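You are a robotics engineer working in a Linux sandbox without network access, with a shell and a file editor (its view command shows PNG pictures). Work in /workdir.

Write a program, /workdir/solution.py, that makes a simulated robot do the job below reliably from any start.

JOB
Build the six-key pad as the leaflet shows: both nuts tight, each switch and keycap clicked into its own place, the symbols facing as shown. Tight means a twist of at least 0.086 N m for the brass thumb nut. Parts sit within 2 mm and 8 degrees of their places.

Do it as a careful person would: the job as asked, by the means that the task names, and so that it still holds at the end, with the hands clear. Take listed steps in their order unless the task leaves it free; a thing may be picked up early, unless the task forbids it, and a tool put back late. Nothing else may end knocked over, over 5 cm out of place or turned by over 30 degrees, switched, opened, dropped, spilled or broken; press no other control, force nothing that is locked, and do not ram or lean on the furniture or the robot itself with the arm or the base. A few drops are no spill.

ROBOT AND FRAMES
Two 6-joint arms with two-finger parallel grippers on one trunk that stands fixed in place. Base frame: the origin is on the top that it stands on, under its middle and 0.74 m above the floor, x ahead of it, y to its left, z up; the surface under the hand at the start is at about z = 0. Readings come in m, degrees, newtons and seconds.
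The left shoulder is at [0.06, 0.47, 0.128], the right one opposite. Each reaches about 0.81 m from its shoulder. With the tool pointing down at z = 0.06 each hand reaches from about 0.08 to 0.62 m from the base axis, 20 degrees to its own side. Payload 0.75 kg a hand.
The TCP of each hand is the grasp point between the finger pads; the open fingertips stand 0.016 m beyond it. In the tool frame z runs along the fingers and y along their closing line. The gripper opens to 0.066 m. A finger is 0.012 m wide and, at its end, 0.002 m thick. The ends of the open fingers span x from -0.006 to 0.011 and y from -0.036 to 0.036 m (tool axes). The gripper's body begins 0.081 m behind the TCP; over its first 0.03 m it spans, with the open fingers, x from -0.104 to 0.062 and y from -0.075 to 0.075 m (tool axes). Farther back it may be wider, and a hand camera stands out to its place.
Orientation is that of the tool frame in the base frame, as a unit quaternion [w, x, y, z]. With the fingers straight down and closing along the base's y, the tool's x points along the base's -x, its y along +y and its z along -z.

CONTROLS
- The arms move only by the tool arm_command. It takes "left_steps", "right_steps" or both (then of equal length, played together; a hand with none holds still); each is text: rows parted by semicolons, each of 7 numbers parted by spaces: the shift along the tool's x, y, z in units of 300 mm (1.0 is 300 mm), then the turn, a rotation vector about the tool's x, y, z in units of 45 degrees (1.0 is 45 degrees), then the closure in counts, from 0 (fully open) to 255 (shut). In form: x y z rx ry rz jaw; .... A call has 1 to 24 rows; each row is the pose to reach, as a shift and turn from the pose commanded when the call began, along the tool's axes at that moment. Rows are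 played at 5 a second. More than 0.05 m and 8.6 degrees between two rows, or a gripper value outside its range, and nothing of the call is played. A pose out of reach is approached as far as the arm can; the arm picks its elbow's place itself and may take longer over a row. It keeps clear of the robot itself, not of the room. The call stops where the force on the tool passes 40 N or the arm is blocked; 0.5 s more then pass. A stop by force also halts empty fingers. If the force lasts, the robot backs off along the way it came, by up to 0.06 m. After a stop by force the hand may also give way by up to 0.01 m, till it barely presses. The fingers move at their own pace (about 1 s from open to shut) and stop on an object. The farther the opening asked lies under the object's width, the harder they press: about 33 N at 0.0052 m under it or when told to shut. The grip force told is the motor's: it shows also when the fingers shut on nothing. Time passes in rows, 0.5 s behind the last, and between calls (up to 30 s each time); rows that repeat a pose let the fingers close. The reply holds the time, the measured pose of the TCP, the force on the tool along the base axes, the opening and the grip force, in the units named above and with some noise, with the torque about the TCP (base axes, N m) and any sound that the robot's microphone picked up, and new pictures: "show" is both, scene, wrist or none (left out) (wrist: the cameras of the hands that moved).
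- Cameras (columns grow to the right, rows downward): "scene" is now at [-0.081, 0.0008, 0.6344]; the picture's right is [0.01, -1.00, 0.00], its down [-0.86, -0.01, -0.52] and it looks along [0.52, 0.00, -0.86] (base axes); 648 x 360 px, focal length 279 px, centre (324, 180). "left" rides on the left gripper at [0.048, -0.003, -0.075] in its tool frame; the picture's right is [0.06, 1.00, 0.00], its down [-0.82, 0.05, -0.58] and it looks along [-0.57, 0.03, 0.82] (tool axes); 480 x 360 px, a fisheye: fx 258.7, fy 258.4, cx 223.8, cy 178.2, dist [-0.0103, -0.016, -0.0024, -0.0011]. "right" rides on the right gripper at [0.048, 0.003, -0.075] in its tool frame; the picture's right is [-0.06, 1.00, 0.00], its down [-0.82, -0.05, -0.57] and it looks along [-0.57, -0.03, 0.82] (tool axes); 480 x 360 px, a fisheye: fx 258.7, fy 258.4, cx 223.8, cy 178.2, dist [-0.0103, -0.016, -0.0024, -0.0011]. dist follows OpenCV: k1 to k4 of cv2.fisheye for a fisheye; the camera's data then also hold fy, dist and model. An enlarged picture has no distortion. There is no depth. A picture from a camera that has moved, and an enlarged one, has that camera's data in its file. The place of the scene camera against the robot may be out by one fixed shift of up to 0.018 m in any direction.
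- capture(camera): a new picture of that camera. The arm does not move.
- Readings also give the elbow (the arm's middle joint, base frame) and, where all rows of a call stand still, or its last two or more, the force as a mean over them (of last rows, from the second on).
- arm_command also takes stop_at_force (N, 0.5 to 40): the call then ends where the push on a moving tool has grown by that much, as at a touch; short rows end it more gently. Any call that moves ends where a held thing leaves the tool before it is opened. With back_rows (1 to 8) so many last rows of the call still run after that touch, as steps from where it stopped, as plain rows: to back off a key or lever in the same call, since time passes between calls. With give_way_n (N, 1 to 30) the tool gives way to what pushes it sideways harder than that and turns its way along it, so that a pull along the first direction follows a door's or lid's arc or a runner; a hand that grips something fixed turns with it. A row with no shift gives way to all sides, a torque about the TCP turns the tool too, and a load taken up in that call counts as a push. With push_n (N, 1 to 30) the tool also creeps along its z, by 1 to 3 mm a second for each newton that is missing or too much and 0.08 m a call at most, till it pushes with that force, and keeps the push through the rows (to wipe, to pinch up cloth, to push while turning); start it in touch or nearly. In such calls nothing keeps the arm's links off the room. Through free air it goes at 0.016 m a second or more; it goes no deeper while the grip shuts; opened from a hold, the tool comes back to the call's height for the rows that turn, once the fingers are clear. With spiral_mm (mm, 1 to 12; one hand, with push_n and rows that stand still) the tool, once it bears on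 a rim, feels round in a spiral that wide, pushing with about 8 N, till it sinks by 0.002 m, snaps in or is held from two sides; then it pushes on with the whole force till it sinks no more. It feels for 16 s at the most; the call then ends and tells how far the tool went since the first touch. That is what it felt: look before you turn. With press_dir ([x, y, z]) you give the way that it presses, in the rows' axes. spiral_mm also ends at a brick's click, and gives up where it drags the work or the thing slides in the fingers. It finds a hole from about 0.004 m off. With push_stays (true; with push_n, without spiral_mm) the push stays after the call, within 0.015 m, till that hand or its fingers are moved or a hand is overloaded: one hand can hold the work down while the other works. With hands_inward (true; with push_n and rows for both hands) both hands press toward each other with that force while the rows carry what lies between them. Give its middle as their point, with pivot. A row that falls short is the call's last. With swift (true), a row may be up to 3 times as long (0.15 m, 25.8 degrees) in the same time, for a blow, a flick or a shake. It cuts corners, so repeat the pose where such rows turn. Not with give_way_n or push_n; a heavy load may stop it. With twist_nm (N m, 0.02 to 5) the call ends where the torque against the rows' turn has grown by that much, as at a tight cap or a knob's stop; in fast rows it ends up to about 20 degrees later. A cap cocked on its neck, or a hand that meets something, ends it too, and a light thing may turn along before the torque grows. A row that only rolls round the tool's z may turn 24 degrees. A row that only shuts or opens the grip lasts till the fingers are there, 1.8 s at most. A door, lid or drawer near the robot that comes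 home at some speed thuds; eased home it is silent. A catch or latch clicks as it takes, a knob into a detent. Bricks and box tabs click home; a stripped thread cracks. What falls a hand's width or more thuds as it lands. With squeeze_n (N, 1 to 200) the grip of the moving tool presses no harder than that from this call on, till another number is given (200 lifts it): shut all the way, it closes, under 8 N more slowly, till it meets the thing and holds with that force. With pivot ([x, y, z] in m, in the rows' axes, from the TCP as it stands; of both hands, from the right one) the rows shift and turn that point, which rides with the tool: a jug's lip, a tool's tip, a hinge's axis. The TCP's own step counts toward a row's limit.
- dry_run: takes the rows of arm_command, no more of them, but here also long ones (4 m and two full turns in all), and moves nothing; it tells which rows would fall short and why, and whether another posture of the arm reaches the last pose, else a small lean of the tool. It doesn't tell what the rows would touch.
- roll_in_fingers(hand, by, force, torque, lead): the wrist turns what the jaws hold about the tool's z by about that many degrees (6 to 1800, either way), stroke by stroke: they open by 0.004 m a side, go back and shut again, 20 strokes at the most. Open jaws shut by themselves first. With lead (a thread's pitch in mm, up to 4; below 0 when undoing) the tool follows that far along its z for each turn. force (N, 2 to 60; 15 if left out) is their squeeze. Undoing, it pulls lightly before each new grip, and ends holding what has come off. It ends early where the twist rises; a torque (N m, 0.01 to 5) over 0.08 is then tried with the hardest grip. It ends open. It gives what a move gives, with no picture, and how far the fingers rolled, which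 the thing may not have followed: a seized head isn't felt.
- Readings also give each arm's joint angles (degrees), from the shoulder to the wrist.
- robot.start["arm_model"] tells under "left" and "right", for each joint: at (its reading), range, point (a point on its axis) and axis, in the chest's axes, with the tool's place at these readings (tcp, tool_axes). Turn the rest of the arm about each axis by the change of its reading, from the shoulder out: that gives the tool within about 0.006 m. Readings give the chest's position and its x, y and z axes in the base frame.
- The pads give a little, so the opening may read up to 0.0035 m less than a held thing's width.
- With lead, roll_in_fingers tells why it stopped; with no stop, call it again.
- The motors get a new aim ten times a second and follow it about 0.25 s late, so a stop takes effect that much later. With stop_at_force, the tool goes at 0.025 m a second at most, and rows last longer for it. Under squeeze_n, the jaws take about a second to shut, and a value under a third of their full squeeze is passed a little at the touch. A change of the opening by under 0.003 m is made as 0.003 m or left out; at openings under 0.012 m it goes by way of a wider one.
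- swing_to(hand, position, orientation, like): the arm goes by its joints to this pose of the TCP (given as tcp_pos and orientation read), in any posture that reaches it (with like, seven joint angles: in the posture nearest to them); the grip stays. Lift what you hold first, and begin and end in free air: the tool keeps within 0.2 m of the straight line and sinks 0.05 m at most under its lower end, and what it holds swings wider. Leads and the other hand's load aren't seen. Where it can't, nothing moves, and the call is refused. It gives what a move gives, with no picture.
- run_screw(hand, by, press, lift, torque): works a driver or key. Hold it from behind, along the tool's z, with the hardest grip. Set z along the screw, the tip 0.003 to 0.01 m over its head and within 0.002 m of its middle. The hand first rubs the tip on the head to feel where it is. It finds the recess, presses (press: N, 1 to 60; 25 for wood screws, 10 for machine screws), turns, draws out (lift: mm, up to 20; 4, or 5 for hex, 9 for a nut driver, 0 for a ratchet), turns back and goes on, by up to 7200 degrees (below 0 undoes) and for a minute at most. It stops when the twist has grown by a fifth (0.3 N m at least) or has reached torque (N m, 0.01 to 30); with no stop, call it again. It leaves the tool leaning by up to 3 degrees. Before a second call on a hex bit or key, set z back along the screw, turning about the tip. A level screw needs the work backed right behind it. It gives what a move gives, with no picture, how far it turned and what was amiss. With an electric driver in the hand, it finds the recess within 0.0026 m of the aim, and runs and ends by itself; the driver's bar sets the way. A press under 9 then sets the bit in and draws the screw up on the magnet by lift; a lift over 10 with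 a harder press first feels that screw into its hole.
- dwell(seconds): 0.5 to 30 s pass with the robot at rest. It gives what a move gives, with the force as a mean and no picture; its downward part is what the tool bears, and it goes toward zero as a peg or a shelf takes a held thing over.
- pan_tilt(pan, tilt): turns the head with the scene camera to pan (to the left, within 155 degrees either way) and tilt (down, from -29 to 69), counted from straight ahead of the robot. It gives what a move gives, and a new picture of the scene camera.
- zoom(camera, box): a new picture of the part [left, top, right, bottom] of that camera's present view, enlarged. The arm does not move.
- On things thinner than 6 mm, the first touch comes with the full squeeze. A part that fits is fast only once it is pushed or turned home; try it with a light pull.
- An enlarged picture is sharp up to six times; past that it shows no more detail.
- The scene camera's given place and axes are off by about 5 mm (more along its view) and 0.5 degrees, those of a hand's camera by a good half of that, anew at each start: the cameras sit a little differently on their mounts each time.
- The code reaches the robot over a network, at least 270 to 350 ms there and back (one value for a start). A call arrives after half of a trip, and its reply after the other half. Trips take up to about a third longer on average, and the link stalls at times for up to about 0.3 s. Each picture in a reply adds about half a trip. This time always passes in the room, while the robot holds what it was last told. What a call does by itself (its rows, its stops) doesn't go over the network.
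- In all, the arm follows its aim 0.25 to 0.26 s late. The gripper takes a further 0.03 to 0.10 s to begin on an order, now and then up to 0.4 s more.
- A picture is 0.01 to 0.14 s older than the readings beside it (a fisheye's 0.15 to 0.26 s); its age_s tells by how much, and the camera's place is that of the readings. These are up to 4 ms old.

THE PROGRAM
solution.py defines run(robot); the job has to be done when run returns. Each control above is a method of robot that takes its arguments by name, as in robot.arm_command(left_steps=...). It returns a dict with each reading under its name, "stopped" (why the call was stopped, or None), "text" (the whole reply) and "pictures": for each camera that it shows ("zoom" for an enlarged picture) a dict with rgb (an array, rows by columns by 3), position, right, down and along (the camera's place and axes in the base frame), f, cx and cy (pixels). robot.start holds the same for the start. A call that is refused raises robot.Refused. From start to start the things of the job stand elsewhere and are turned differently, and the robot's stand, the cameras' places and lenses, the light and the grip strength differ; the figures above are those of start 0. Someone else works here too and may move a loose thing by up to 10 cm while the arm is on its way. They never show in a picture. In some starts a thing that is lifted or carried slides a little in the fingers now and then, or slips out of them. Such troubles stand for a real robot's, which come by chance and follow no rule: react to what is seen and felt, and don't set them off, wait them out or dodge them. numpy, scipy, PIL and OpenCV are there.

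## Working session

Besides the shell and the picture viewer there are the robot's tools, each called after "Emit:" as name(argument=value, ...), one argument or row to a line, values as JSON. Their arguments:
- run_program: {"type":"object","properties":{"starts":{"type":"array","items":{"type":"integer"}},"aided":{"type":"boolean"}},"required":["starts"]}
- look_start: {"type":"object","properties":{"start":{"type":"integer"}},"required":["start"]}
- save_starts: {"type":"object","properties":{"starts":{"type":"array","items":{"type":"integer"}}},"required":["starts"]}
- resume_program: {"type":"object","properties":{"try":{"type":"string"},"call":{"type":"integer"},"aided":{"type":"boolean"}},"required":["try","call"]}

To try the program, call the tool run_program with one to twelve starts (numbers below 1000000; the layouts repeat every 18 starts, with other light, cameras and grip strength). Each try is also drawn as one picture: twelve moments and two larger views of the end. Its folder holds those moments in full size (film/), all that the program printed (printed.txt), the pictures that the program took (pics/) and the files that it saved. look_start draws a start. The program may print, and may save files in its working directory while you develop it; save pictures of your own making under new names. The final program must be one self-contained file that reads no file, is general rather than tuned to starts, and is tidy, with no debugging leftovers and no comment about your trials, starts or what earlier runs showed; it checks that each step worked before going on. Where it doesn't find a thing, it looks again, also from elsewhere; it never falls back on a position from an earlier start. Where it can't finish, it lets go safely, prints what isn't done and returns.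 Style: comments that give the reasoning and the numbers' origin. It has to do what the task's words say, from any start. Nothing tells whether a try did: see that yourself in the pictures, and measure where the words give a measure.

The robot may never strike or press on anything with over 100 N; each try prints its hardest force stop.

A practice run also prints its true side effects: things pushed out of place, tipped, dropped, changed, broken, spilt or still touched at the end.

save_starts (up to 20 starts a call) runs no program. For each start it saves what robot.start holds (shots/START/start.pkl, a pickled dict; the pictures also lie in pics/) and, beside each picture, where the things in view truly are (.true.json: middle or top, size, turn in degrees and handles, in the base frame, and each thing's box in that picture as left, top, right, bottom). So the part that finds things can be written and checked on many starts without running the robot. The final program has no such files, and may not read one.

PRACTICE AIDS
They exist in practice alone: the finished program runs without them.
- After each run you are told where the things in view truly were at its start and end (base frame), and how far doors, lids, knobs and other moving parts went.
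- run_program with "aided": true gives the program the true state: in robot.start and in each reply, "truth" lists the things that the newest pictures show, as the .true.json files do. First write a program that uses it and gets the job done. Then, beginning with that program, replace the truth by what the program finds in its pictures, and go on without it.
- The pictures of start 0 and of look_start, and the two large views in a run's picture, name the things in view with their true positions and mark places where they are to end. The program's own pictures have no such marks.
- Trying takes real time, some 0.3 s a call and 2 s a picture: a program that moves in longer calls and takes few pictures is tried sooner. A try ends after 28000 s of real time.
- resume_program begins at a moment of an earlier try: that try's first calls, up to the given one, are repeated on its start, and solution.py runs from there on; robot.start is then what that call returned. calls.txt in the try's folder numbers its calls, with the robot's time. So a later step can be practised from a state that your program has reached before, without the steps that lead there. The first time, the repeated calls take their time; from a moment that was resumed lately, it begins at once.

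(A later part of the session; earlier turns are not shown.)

View /workdir/pics/m.png

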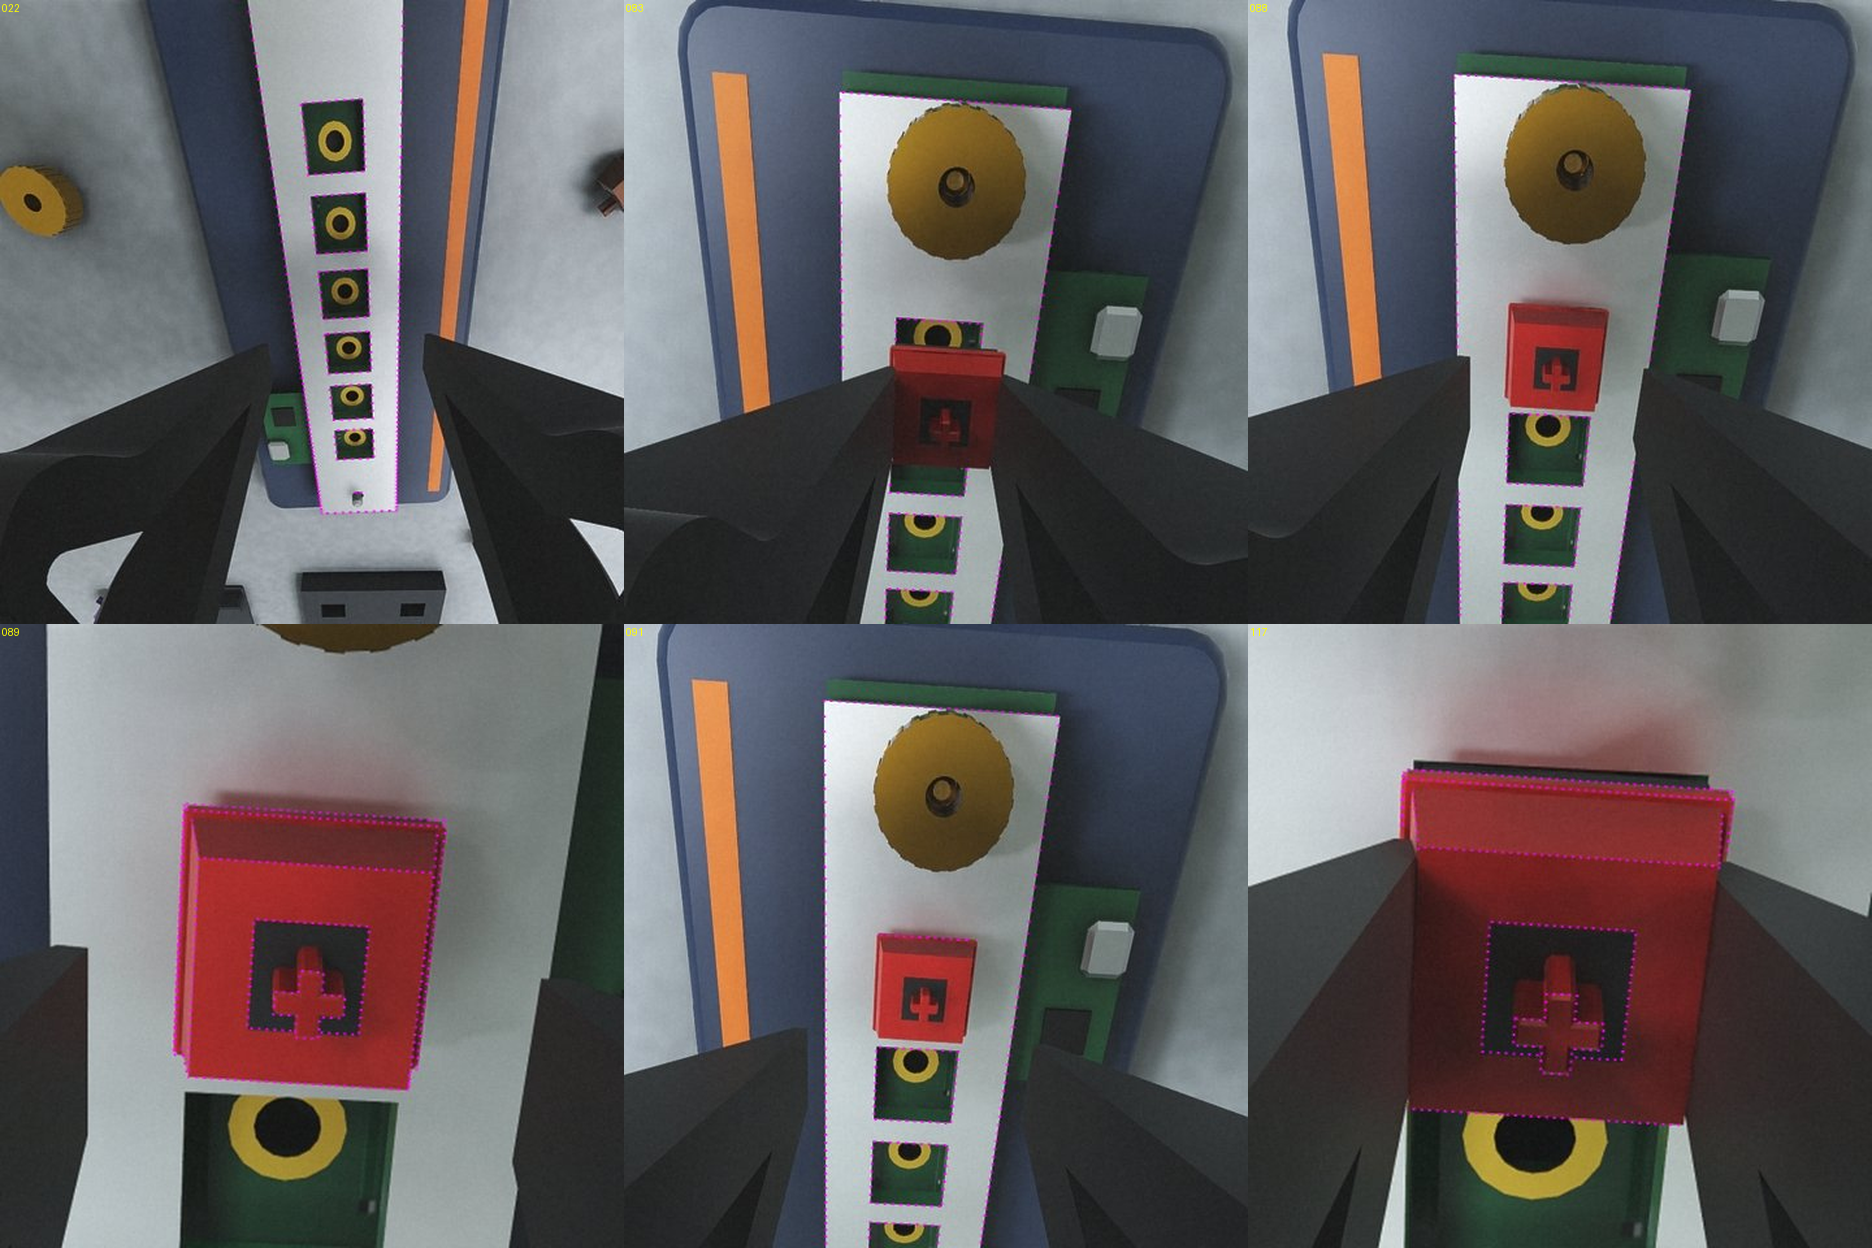

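```bash
cd /workdir; ls; wc -l src/*.py
```

```text
dev
mont.py
pics
runs
shots
solution.py
src
start0
    95 src/a_geometry.py
   252 src/b_shapes.py
   220 src/c_vision.py
    70 src/d_arm.py
   194 src/e_things.py
   285 src/f_survey.py
   342 src/g_hand.py
   201 src/h_plan.py
   138 src/i_sight.py
   168 src/j_skills.py
   207 src/k_job.py
  2172 total
```

```bash
cd /workdir; cat src/a_geometry.py src/b_shapes.py src/c_vision.py
```

```text
import copy
from collections import Counter
from contextlib import suppress
from functools import partial
from itertools import islice, product

import cv2
import numpy as np
from scipy.optimize import linear_sum_assignment
from scipy.spatial import ConvexHull
from scipy.spatial.transform import Rotation

MM = 1e-3
DEG = np.pi / 180


# ---------------------------------------------------------------- poses (4 x 4, metres)

def pose(R=None, p=None):
    T = np.eye(4)
    if R is not None:
        T[:3, :3] = R
    if p is not None:
        T[:3, 3] = p
    return T


def shift(x=0.0, y=0.0, z=0.0):
    return pose(p=(x, y, z))


def rotation(vector):
    return cv2.Rodrigues(np.array(vector, float))[0]


def turn(axis, degrees):
    return pose(rotation(np.eye(3)["xyz".index(axis)] * degrees * DEG))


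def swivel(T, degrees):
    """A pose turned about the vertical through its own origin."""
    return pose(turn("z", degrees)[:3, :3] @ T[:3, :3], T[:3, 3])


def flat(T):
    """A pose laid level on the table."""
    return shift(*T[:2, 3]) @ turn("z", bearing(T[:3, 0]))


def inverse(T):
    return pose(T[:3, :3].T, -T[:3, :3].T @ T[:3, 3])


def apply(T, points):
    return np.asarray(points) @ T[:3, :3].T + T[:3, 3]


def from_vector(x):
    """Pose from a shift and a rotation vector."""
    return pose(rotation(x[3:]), x[:3])


def to_vector(T):
    return np.r_[T[:3, 3], Rotation.from_matrix(T[:3, :3]).as_rotvec()]


def distance(A, B):
    return float(np.linalg.norm(A[:3, 3] - B[:3, 3]))


def angle(A, B):
    """Degrees between the orientations of two poses."""
    return float(np.arccos(np.clip((np.trace(A[:3, :3].T @ B[:3, :3]) - 1) / 2, -1, 1)) / DEG)


def tilt(T):
    """Degrees between a pose's z axis and the vertical."""
    return float(np.arccos(np.clip(T[2, 2], -1, 1)) / DEG)


def bearing(v):
    return float(np.arctan2(v[1], v[0]) / DEG)


def wrap(degrees, period=360):
    return (degrees + period / 2) % period - period / 2


def unit(v):
    return v / (np.linalg.norm(v, axis=-1, keepdims=True) + 1e-12)


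def nearest_rotation(M):
    u, _, vt = np.linalg.svd(M)
    return u @ vt
from a_geometry import *


# ---------------------------------------------------------------- wire models

def rect(w, d, z, x=0.0, y=0.0):
    return np.array([[x + w / 2, y + d / 2, z], [x - w / 2, y + d / 2, z],
                     [x - w / 2, y - d / 2, z], [x + w / 2, y - d / 2, z]])


def ring(r, z, x=0.0, y=0.0, n=24):
    a = np.arange(n) * 2 * np.pi / n
    return np.c_[x + r * np.cos(a), y + r * np.sin(a), np.full(n, z)]


class Shape:
    """What a camera can see of a thing: straight edges, and convex solids that hide edges.

    Built in millimetres, kept in metres. An edge is a row of its two ends and, on a round
    wall, the normals of the two facets beside it: such an edge shows only on the outline.
    """

    def __init__(self):
        self.edges = np.zeros((0, 12))
        self.solids, self.hulls = [], []      # each solid's planes, and its corners
        self.corners = np.zeros((0, 3))

    @property
    def radius(self):
        return np.linalg.norm(self.edges[:, :3], axis=1).max()

    def line(self, a, b, normals=(0,) * 6):
        self.edges = np.r_[self.edges, [np.r_[np.multiply(a, MM), np.multiply(b, MM), normals]]]
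        return self

    def loop(self, points):
        for a, b in zip(points, np.roll(points, -1, 0)):
            self.line(a, b)
        return self

    def solid(self, *outlines):
        points = np.concatenate(outlines) * MM
        self.solids.append(np.unique(ConvexHull(points).equations.round(7), axis=0))
        self.hulls.append(points)
        self.corners = np.r_[self.corners, points]
        return self

    def prism(self, low, high, smooth=False, loops=(True, True)):
        self.solid(low, high)
        for outline, drawn in zip((low, high), loops):
            if drawn:
                self.loop(outline)
        n = unit(np.cross(np.roll(low, -1, 0) - low, high - low))
        for i in range(len(low)):
            self.line(low[i], high[i], np.r_[n[i - 1], n[i]] if smooth else (0,) * 6)
        return self

    def box(self, w, d, bottom, top, x=0.0, y=0.0, loops=(True, True)):
        return self.prism(rect(w, d, bottom, x, y), rect(w, d, top, x, y), loops=loops)

    def add(self, other, T=np.eye(4), edges=True):
        """Joins another shape at pose T; without its edges it only hides things."""
        R = T[:3, :3]
        if edges:
            e = other.edges
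            moved = np.c_[apply(T, e[:, :3]), apply(T, e[:, 3:6]), e[:, 6:9] @ R.T, e[:, 9:] @ R.T]
            self.edges = np.r_[self.edges, moved]
            self.corners = np.r_[self.corners, apply(T, other.corners)]
        self.solids += [planes @ inverse(T) for planes in other.solids]
        return self

    def hides(self, points, eye):
        """Which of the points are hidden from the eye (both in the shape's frame)."""
        hidden = np.zeros(len(points), bool)
        for planes in self.solids:
            # Clip each line of sight against the solid, shrunk so that its own edges stay out.
            depth = points @ planes[:, :3].T + planes[:, 3] + 0.06 * MM
            rate = (eye - points) @ planes[:, :3].T
            rate[np.abs(rate) < 1e-12] = 1e-12
            t = -depth / rate
            hidden |= np.where(rate < 0, t, 0).max(1).clip(0) < np.where(rate > 0, t, 1).min(1).clip(None, 1)
        return hidden

    def samples(self, step):
        """Points along all edges, no more than `step` apart."""
        return np.concatenate([np.linspace(a, b, int(np.linalg.norm(a - b) / step) + 2)[1:]
                               for a, b in zip(self.edges[:, :3], self.edges[:, 3:6])])

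    def clearance(self, points):
        """How far each point stays outside the solids, at least; negative inside one."""
        return np.min([(points @ planes[:, :3].T + planes[:, 3]).max(1) for planes in self.solids], axis=0)


# All sizes (mm) were measured by fitting these models to enlarged hand-camera pictures.
# The pad's frame: origin under the base's middle, x along the row of keys, orange stripe at -y.
STUD_X = (-75.0, 75.0)
KEY_X = tuple(19.0 * (i - 2.5) for i in range(6))
DECK_Z, SEAT_Z, STUD_TOP = 15.0, 19.0, 31.0
BOARD_THICK, PLATE_THICK, NUT_HEIGHT, CAP_HEIGHT = 1.6, 5.0, 12.0, 11.0
HOUSING_TOP, STEM_TOP = 6.65, 10.8
PLATE_TOP = SEAT_Z + BOARD_THICK + PLATE_THICK


def rounded(w, d, r, z):
    arc = ring(r, 0, n=16)
    return np.array([corner + arc[(4 * i + k) % 16]
                     for i, corner in enumerate(rect(w - 2 * r, d - 2 * r, z)) for k in range(5)])


def base_shape():
    foot, rim, deck = rounded(189.8, 83.9, 8, 1), rounded(189.8, 83.9, 8, 12), rounded(186.2, 80.1, 6.5, DECK_Z)
    s = Shape().solid(foot, rim, deck)
    # The chamfer's edges count only against the table: the near ones are faint and mislead.
    for i in range(len(rim)):
        wall, chamfer = (unit(np.cross(rim[i] - rim[i - 1], up)) for up in ((0, 0, 1), deck[i] - rim[i]))
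        s.line(rim[i - 1], rim[i], np.r_[wall, chamfer]).line(deck[i - 1], deck[i], np.r_[chamfer, 0, 0, 1])
    for y in (-9, 9):
        s.box(120, 3.1, DECK_Z, 18.7, y=y)
    for x in STUD_X:
        s.prism(ring(6.03, DECK_Z, x, n=6), ring(6.03, 18.9, x, n=6))
        s.prism(ring(2.05, SEAT_Z, x, n=12), ring(2.05, STUD_TOP - 1.1, x, n=12), True, (False, False))
        s.prism(ring(2.05, STUD_TOP - 1.1, x, n=12), ring(1.22, STUD_TOP, x, n=12), True, (False, True))
    return s.loop(rect(170.2, 5.15, DECK_Z + 0.05, y=-33.95))


def board_shape():
    top = BOARD_THICK
    s = Shape().solid(rect(170, 32, 0), rect(170, 32, top)).solid(rect(34, 20, 0, -43, 24), rect(34, 20, top, -43, 24))
    s.solid(rect(28, 13, top, -43, 27), rect(28, 13, 5, -43, 27))      # the socket and the chip on the tab
    s.solid(rect(110, 8, -1.8), rect(110, 8, 0))                       # the switches' sockets underneath
    outline = np.array([(85, 16), (-26, 16), (-26, 34), (-60, 34), (-60, 16), (-85, 16), (-85, -16), (85, -16)])
    for z in (0, top):
        s.loop(np.c_[outline, np.full(8, z)])
    for x in STUD_X + KEY_X:
        s.loop(ring(4.1, top, x, n=16)).loop(ring(2.3 if x in STUD_X else 2.16, top, x, n=16))
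    return s


def plate_shape():
    top = PLATE_THICK
    s = Shape().box(170, 32, 0, top)
    for x in STUD_X:
        s.loop(ring(2.2, top, x, n=16))
    for x in KEY_X:
        s.loop(rect(14.24, 14.24, top, x))
    return s


def nut_shape():
    s = Shape().prism(ring(9, 3), ring(9, NUT_HEIGHT), True).loop(ring(2.42, NUT_HEIGHT, n=16))
    return s.solid(ring(4, 0, n=8), ring(4, 3, n=8))


def plus(long, short, z):
    a, b = long / 2, short / 2
    return np.array([(x * c - y * s, x * s + y * c, z) for c, s in ((1, 0), (0, 1), (-1, 0), (0, -1))
                     for x, y in ((a, -b), (a, b), (b, b))])


def switch_shape():
    """Origin in the middle of the flange's underside, which comes to lie on the plate."""
    s = Shape().prism(ring(1.25, -7.9, n=12), ring(1.82, -4.9, n=12), True, (False, False))
    s.prism(rect(12.2, 12.2, -4.9), rect(13.95, 13.95, -3.05), loops=(True, False))
    s.box(13.95, 13.95, -3.05, 0, loops=(False, False)).box(15.5, 15.5, 0, 1.17)
    s.prism(rect(14.55, 14.55, 1.17), rect(13.46, 13.46, HOUSING_TOP), loops=(False, True))
    s.loop(rect(6.7, 6.7, HOUSING_TOP)).loop(plus(4, 1.35, STEM_TOP))
    for w, d in ((4, 1.35), (1.35, 4)):
        s.solid(rect(w, d, HOUSING_TOP), rect(w, d, STEM_TOP))
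    return s


def triangle(back, point):
    return [(back, -3.7), (point, 0), (back, 3.7)]


def cap_shape(symbol):
    s = Shape().prism(rect(18, 18, 0), rect(15.5, 15.5, CAP_HEIGHT))
    for outline in symbol:
        s.loop(np.c_[np.array(outline)[:, :2], np.full(len(outline), CAP_HEIGHT)])
    return s


SYMBOLS = {"white": [triangle(4.9, 0), triangle(0, -4.9)],
           "teal": [triangle(-3, 4.2)],
           "grey": [triangle(-4.9, 0), triangle(0, 4.9)],
           "orange": [rect(6.4, 6.4, 0)],
           "black": [rect(8.7, 2, 0)],
           "pink": [plus(8.6, 2, 0)]}


def tray_shape():
    s = Shape().box(134, 84, 0, 12)
    for x in (-46, 0, 46):
        s.loop(rect(14.4, 14.4, 12, x, -24)).loop(rect(14.4, 14.4, 12, x, 24))
    return s


def stand_shape():
    s = Shape().box(129, 50, 0, 3, loops=(False, True))
    for x in (-57.5, 57.5):
        s.box(7.7, 49.5, 3, 14, x, loops=(False, True))
    return s


def leaflet_shape():
    """An A3 card that leans back by 30 degrees; origin in the middle of its foot, x to its back."""
    face = np.array([(0, 211, 0), (0, -211, 0), (151, -211, 261.5), (151, 211, 261.5)])
    return Shape().loop(face).solid(face, face[:2] + (200, 0, 0))


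# The tool's frame has its origin between the very ends of the fingers, as found by touching the table.

def both_fingers(gap, *points):
    """Points of a finger (y outward from its pad) on both sides, at an opening of `gap` mm."""
    return [np.array([(x, side * (gap / 2 + y), z) for x, y, z in points]) for side in (-1, 1)]


def finger_shape(gap):
    """The fingers' outline near their tips, as the hand's camera sees it."""
    s = Shape()
    for front, outer, rear, knee, root in both_fingers(gap, (4.5, 0.17, 1.8), (4.5, 1.74, 1.8), (-4.82, -0.12, 0.06),
                                                       (9.73, 11.5, -22.5), (-15.7, 2.94, -29.5)):
        s.line(front, rear).line(front, outer).line(outer, knee).line(rear, root)
    return s


def finger_screen(gap):
    """What the fingers hide from the hand's camera, with about 0.4 mm to spare."""
    s = Shape()
    for points in both_fingers(gap, (5.7, -0.3, 0.4), (5.7, 2.1, 0.4), (-5.2, -0.5, 0.4), (-5.2, 2.5, 0.4),
                               (18, 27, -60), (18, 5, -60), (-33, 7, -75), (-33, 45, -75)):
        s.solid(points)
    for points in both_fingers(gap, (23, 8, -56), (23, 36, -56), (27, 8, -70), (27, 36, -70),
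                               (-28, 8, -95), (-28, 50, -95)):
        s.solid(points)
    return s


def finger_body():
    """Points on the hull of the finger at +y, with the jaws shut."""
    s = Shape()
    sections = [np.array([(front, inner, z), (rear, inner, z), (rear, outer, z), ((front + rear) / 2, outer, z),
                          (front, outer, z)])
                for z, rear, front, inner, outer in ((0, -5.5, 5.5, 0, 2), (-25, -15, 12, 2, 13), (-70, -33, 29, 6, 30))]
    tip = Shape().prism(sections[0], sections[1], loops=(True, False))
    return np.r_[tip.samples(2.5 * MM), s.prism(sections[1], sections[2]).samples(8 * MM)]


def gripper_body():
    """Points on the rail, the camera and the bracket opposite it."""
    s = Shape().box(68, 152, -122, -92, -2).box(34, 30, -112, -84, 47).box(80, 52, -145, -108, -70)
    return s.samples(12 * MM)
from b_shapes import *


# ---------------------------------------------------------------- pictures and model fitting

class Picture:
    """A camera's picture with its lens; `pose` is the camera's pose in the robot's base frame."""

    def __init__(self, data):
        self.rgb = data["rgb"]
        self.height, self.width = self.rgb.shape[:2]
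        axes = np.stack([data["right"], data["down"], data["along"]], 1)
        self.pose = pose(nearest_rotation(axes), data["position"])
        self.focal = np.array([data["f"], data.get("fy", data["f"])])
        self.centre = np.array([data["cx"], data["cy"]]) - 0.5      # pixel middles count from 0.5
        self.fisheye = data.get("dist")
        self.smooth = cv2.GaussianBlur(self.rgb.astype(np.float32), (0, 0), 1.0)

    def around(self, point, radius):
        """The part of this picture that lies within `radius` (m) of a point."""
        middle, half = self.project(point)[0], radius / self.grain(point)
        (u0, v0), (u1, v1) = np.clip([middle - half, middle + half], 0, (self.width, self.height)).astype(int)
        part = copy.copy(self)
        part.rgb, part.smooth = self.rgb[v0:v1, u0:u1], self.smooth[v0:v1, u0:u1]
        part.height, part.width, part.centre = v1 - v0, u1 - u0, self.centre - (u0, v0)
        return part

    def grain(self, point):
        """Metres to a pixel at a point."""
        seen = apply(inverse(self.pose), point)
        return (seen[2] if self.fisheye is None else np.linalg.norm(seen)) / self.focal[0]

    def _bend(self, theta):
        return 1 + sum(k * theta ** (2 * i + 2) for i, k in enumerate(self.fisheye))

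    def pixels(self, points):
        """Where points, given in the camera's frame, show."""
        if self.fisheye is None:
            return points[:, :2] / np.maximum(points[:, 2:], 1e-4) * self.focal + self.centre
        r = np.hypot(points[:, :1], points[:, 1:2]) + 1e-12
        theta = np.arctan2(r, points[:, 2:])
        return points[:, :2] / r * theta * self._bend(theta) * self.focal + self.centre

    def rays(self, pixels):
        m = (np.atleast_2d(pixels) - self.centre) / self.focal
        if self.fisheye is None:
            return unit(np.c_[m, np.ones(len(m))])
        bent = theta = np.linalg.norm(m, axis=1, keepdims=True) + 1e-12
        for _ in range(6):
            theta = bent / self._bend(theta)
        return np.c_[m / bent * np.sin(theta), np.cos(theta)]

    def project(self, points):
        return self.pixels(apply(inverse(self.pose), np.atleast_2d(points)))

    def on_level(self, pixels, z):
        """Where the pixels' rays meet the level plane at height z."""
        rays = self.rays(pixels) @ self.pose[:3, :3].T
        return self.pose[:3, 3] + rays * ((z - self.pose[2, 3]) / np.minimum(rays[:, 2:], -1e-3))

    def inside(self, pixels, margin=3):
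        return ((pixels > margin) & (pixels < np.array([self.width, self.height]) - 1 - margin)).all(1)


class Outline:
    """Points every few pixels along the edges of a shape at pose T that a picture shows."""

    def __init__(self, picture, shape, T, step=5.0, screen=None, clip=True):
        view = inverse(picture.pose) @ T
        eye, e = inverse(view)[:3, 3], shape.edges
        sight = eye - e[:, :3]
        sides = (e[:, 6:9] * sight).sum(1) * (e[:, 9:] * sight).sum(1)
        a, b = apply(view, e[:, :3]), apply(view, e[:, 3:6])
        length = np.linalg.norm(picture.pixels(a) - picture.pixels(b), axis=1).clip(0, 3000)
        # Carrying the remainder from edge to edge samples a ring of short edges evenly, too.
        reach = np.cumsum(np.where(sides <= 0, length, 0))
        at = np.arange(step / 2, reach[-1], step)
        i = np.searchsorted(reach, at)
        along = e[i, 3:6] - e[i, :3]
        points = e[i, 3:6] - along * ((reach[i] - at) / length[i])[:, None]
        seen = apply(view, points)
        keep = (seen[:, 2] > 0.01) & (picture.inside(picture.pixels(seen)) | (not clip))
        keep[keep] = ~shape.hides(points[keep], eye)
        if screen is not None:
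            keep[keep] = ~screen.hides(apply(T, points[keep]), picture.pose[:3, 3])
        self.picture, self.points, self.edge = picture, points[keep], i[keep]
        self.pixels = picture.pixels(seen[keep])
        self.tangents = unit(picture.pixels(apply(view, self.points + unit(along[keep]) * 1e-4)) - self.pixels)
        self.normals = self.tangents[:, ::-1] * (-1, 1)

    def match(self, radius):
        """Finds the picture's edge across each point, within `radius` pixels."""
        offsets = np.arange(-radius - 1, radius + 1.01, 0.5)
        profile = 0
        for slide in (-1.5, 0, 1.5):
            at = (self.pixels + self.tangents * slide)[:, None] + self.normals[:, None] * offsets[:, None]
            profile = profile + cv2.remap(self.picture.smooth, at.astype(np.float32), None, cv2.INTER_LINEAR,
                                          borderMode=cv2.BORDER_REPLICATE) / 3
        # The grain grows with the root of the brightness, so slopes are judged against that.
        profile = profile * 4 / np.sqrt(profile.mean(1, keepdims=True) + 8)
        slope = np.linalg.norm(profile[:, 2:] - profile[:, :-2], axis=2)
        before, here, after, offsets = slope[:, :-2], slope[:, 1:-1], slope[:, 2:], offsets[2:-2]
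        merit = ((here >= before) & (here >= after)) * here / (here + 3) * np.exp(-0.8 * (offsets / radius) ** 2)
        best = np.arange(len(merit)), merit.argmax(1)
        a, b, c = before[best], here[best], after[best]
        offset = offsets[best[1]] + 0.5 * np.clip(0.5 * (a - c) / np.minimum(a - 2 * b + c, -1e-6), -1, 1)
        self.found = self.pixels + self.normals * offset[:, None]
        self.weights = (merit[best] > 0) * (b > 0.8) * (b / (b + 2)) ** 2      # 0.8: the grain's slope

    def misfit(self, T):
        """Distances (pixels) to the found edges at pose T, and their change with a step of T."""
        view = inverse(self.picture.pose) @ T
        seen = apply(view, self.points)
        pixels = self.picture.pixels(seen)
        pull = np.stack([((self.picture.pixels(seen + axis * 1e-6) - pixels) * self.normals).sum(1) / 1e-6
                         for axis in view[:3, :3].T], 1)
        return ((self.found - pixels) * self.normals).sum(1), np.c_[pull, np.cross(self.points, pull)]


class Fit:
    """A fitted pose, the share of the model's edges that the pictures confirm, and its information."""

    def __init__(self, T, share=0.0, count=0, information=np.zeros((6, 6))):
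        self.pose, self.share, self.count, self.information = T, share, count, information


def near(metres, degrees):
    """A prior: the pose is about as guessed, on all axes or on each. Priors give standard deviations."""
    return lambda guess, T: to_vector(inverse(guess) @ T) / np.r_[np.ones(3) * metres, np.ones(3) * degrees * DEG]


def resting(metres, degrees):
    """A prior: height and tilt are about as guessed, place and turn on the table are free."""
    return lambda guess, T: np.r_[(T[:3, 3] - guess[:3, 3]) / (0.3, 0.3, metres),
                                  np.cross(T[2, :3], guess[2, :3]) / (degrees * DEG)]


def refine(picture, shape, T, prior, radii=(5, 3, 2, 2), screen=None):
    """Moves a shape from pose T till its edges lie on the picture's; prior(T) holds it back."""
    step = np.clip(shape.radius / picture.grain(T[:3, 3]) / 8, 2, 5)
    for radius in radii:
        outline = Outline(picture, shape, T, step, screen)
        if len(outline.points) < 12:
            return Fit(T)
        outline.match(radius)
        found, known = outline.weights, prior(T)
        slope = np.stack([(prior(T @ from_vector(step * 1e-6)) - known) / 1e-6 for step in np.eye(6)], 1)
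        for width in (0.5, 0.3, 0.2, 0.2):
            misfit, J = outline.misfit(T)
            # Neighbouring points share their errors, so ten of them count as one of 1 px.
            weights = 0.1 * found / (1 + (misfit / max(0.5, radius * width)) ** 2)
            information = J.T @ (J * weights[:, None])
            T = T @ from_vector(np.linalg.solve(information + slope.T @ slope + np.eye(6),
                                                J.T @ (misfit * weights) - slope.T @ prior(T)))
    return Fit(T, float(np.mean((np.abs(misfit) < 1) * np.minimum(1, found / 0.4))), len(found), information)


class EdgeMap:
    """A shrunken picture's edge strength in eight directions, to try many poses quickly."""

    def __init__(self, picture, shrink, reach, blind=None):
        self.picture, self.shrink, self.reach = picture, shrink, int(np.ceil(reach / shrink))
        size = round(picture.width / shrink), round(picture.height / shrink)
        self.scale = np.divide(size, (picture.width, picture.height))
        small = cv2.resize(picture.rgb.astype(np.float32), size, interpolation=cv2.INTER_AREA)
        small = cv2.GaussianBlur(8 * np.sqrt(small + 8), (0, 0), 0.8)
        gx, gy = cv2.Sobel(small, -1, 1, 0) / 8, cv2.Sobel(small, -1, 0, 1) / 8
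        xx, xy, yy = (gx * gx).sum(2), (gx * gy).sum(2), (gy * gy).sum(2)
        strength = np.sqrt(xx + yy)
        if blind is not None:
            strength *= 1 - cv2.resize(blind, size, interpolation=cv2.INTER_NEAREST)
        self.pad = 2 * self.reach + 1
        self.maps = []
        for a in np.arange(8) * np.pi / 4:
            agree = ((xx - yy) * np.cos(a) + 2 * xy * np.sin(a)) / (xx + yy + 1e-6)
            merit = np.maximum(agree, 0) ** 2 * strength ** 2 / (strength ** 2 + 2.0 ** 2)
            self.maps.append(np.pad(merit.astype(np.float32), self.pad, constant_values=0.1))

    def slide(self, shape, T, screen=None):
        """The best merit of the shape's outline when slid over the picture, and the pose for it."""
        outline = Outline(self.picture, shape, T, 2.5 * self.shrink, screen, clip=False)
        r = self.reach
        at = np.round((outline.pixels + 0.5) * self.scale - 0.5).astype(int) + self.pad
        near = ((at >= r) & (at < np.array(self.maps[0].shape[::-1]) - r)).all(1)
        if near.sum() < 8:
            return 0.0, T
        bins = np.round(np.arctan2(outline.normals[:, 1], outline.normals[:, 0]) / (np.pi / 8)).astype(int) % 8
        total = sum(self.maps[k][v - r:v + r + 1, u - r:u + r + 1] for (u, v), k in zip(at[near], bins[near]))
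        v, u = np.unravel_index(total.argmax(), total.shape)
        middle = apply(inverse(self.picture.pose) @ T, outline.points[near].mean(0))
        ray = self.picture.rays(self.picture.pixels(middle[None]) + (np.array([u, v]) - r) / self.scale)[0]
        step = self.picture.pose[:3, :3] @ (ray * middle[2] / ray[2] - middle)
        return float(total.max() / (near.sum() + 5)), shift(*step) @ T


def search(picture, shape, guesses, reach, detail, prior, screen=None, tries=3):
    """The best fit that starts within `reach` (m) of one of the guessed poses.

    `detail` (m) is how far a guess's outline may be off in form; it sets the coarseness.
    """
    grain = picture.grain(guesses[0][:3, 3])
    shrink = max(1.0, detail / grain)
    edges = EdgeMap(picture, shrink, reach / grain)
    ranked = sorted(((*edges.slide(shape, guess, screen), guess) for guess in guesses), key=lambda found: -found[0])
    radii = [r for r in (16, 10, 6, 4) if r < 3.5 * shrink] + [3, 2, 2]
    return max((refine(picture, shape, T, partial(prior, guess), radii, screen) for _, T, guess in ranked[:tries]),
               key=lambda fit: fit.share)


def search_closely(picture, shape, guesses, reach, detail, prior, screen=None, tries=3):
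    """A search, and a finer one around its result: close parallel edges easily catch a fit."""
    fit = search(picture, shape, guesses, reach, detail, prior, screen, tries)
    guess = min(guesses, key=lambda T: angle(T, fit.pose))
    grain = picture.grain(fit.pose[:3, 3])
    step = 4 * grain / shape.radius         # moves the outline by about four pixels
    sight = fit.pose[:3, 3] - picture.pose[:3, 3]
    nearby = [fit.pose] + [shift(*sight * s) @ fit.pose for s in (-step, step)]
    nearby += [fit.pose @ pose(rotation(axis * s)) for axis in np.eye(3) for s in (-step, step)]
    finer = search(picture, shape, nearby, 16 * grain, 2.5 * grain, lambda _, T: prior(guess, T), screen)
    return max(fit, finer, key=lambda found: found.share)
```

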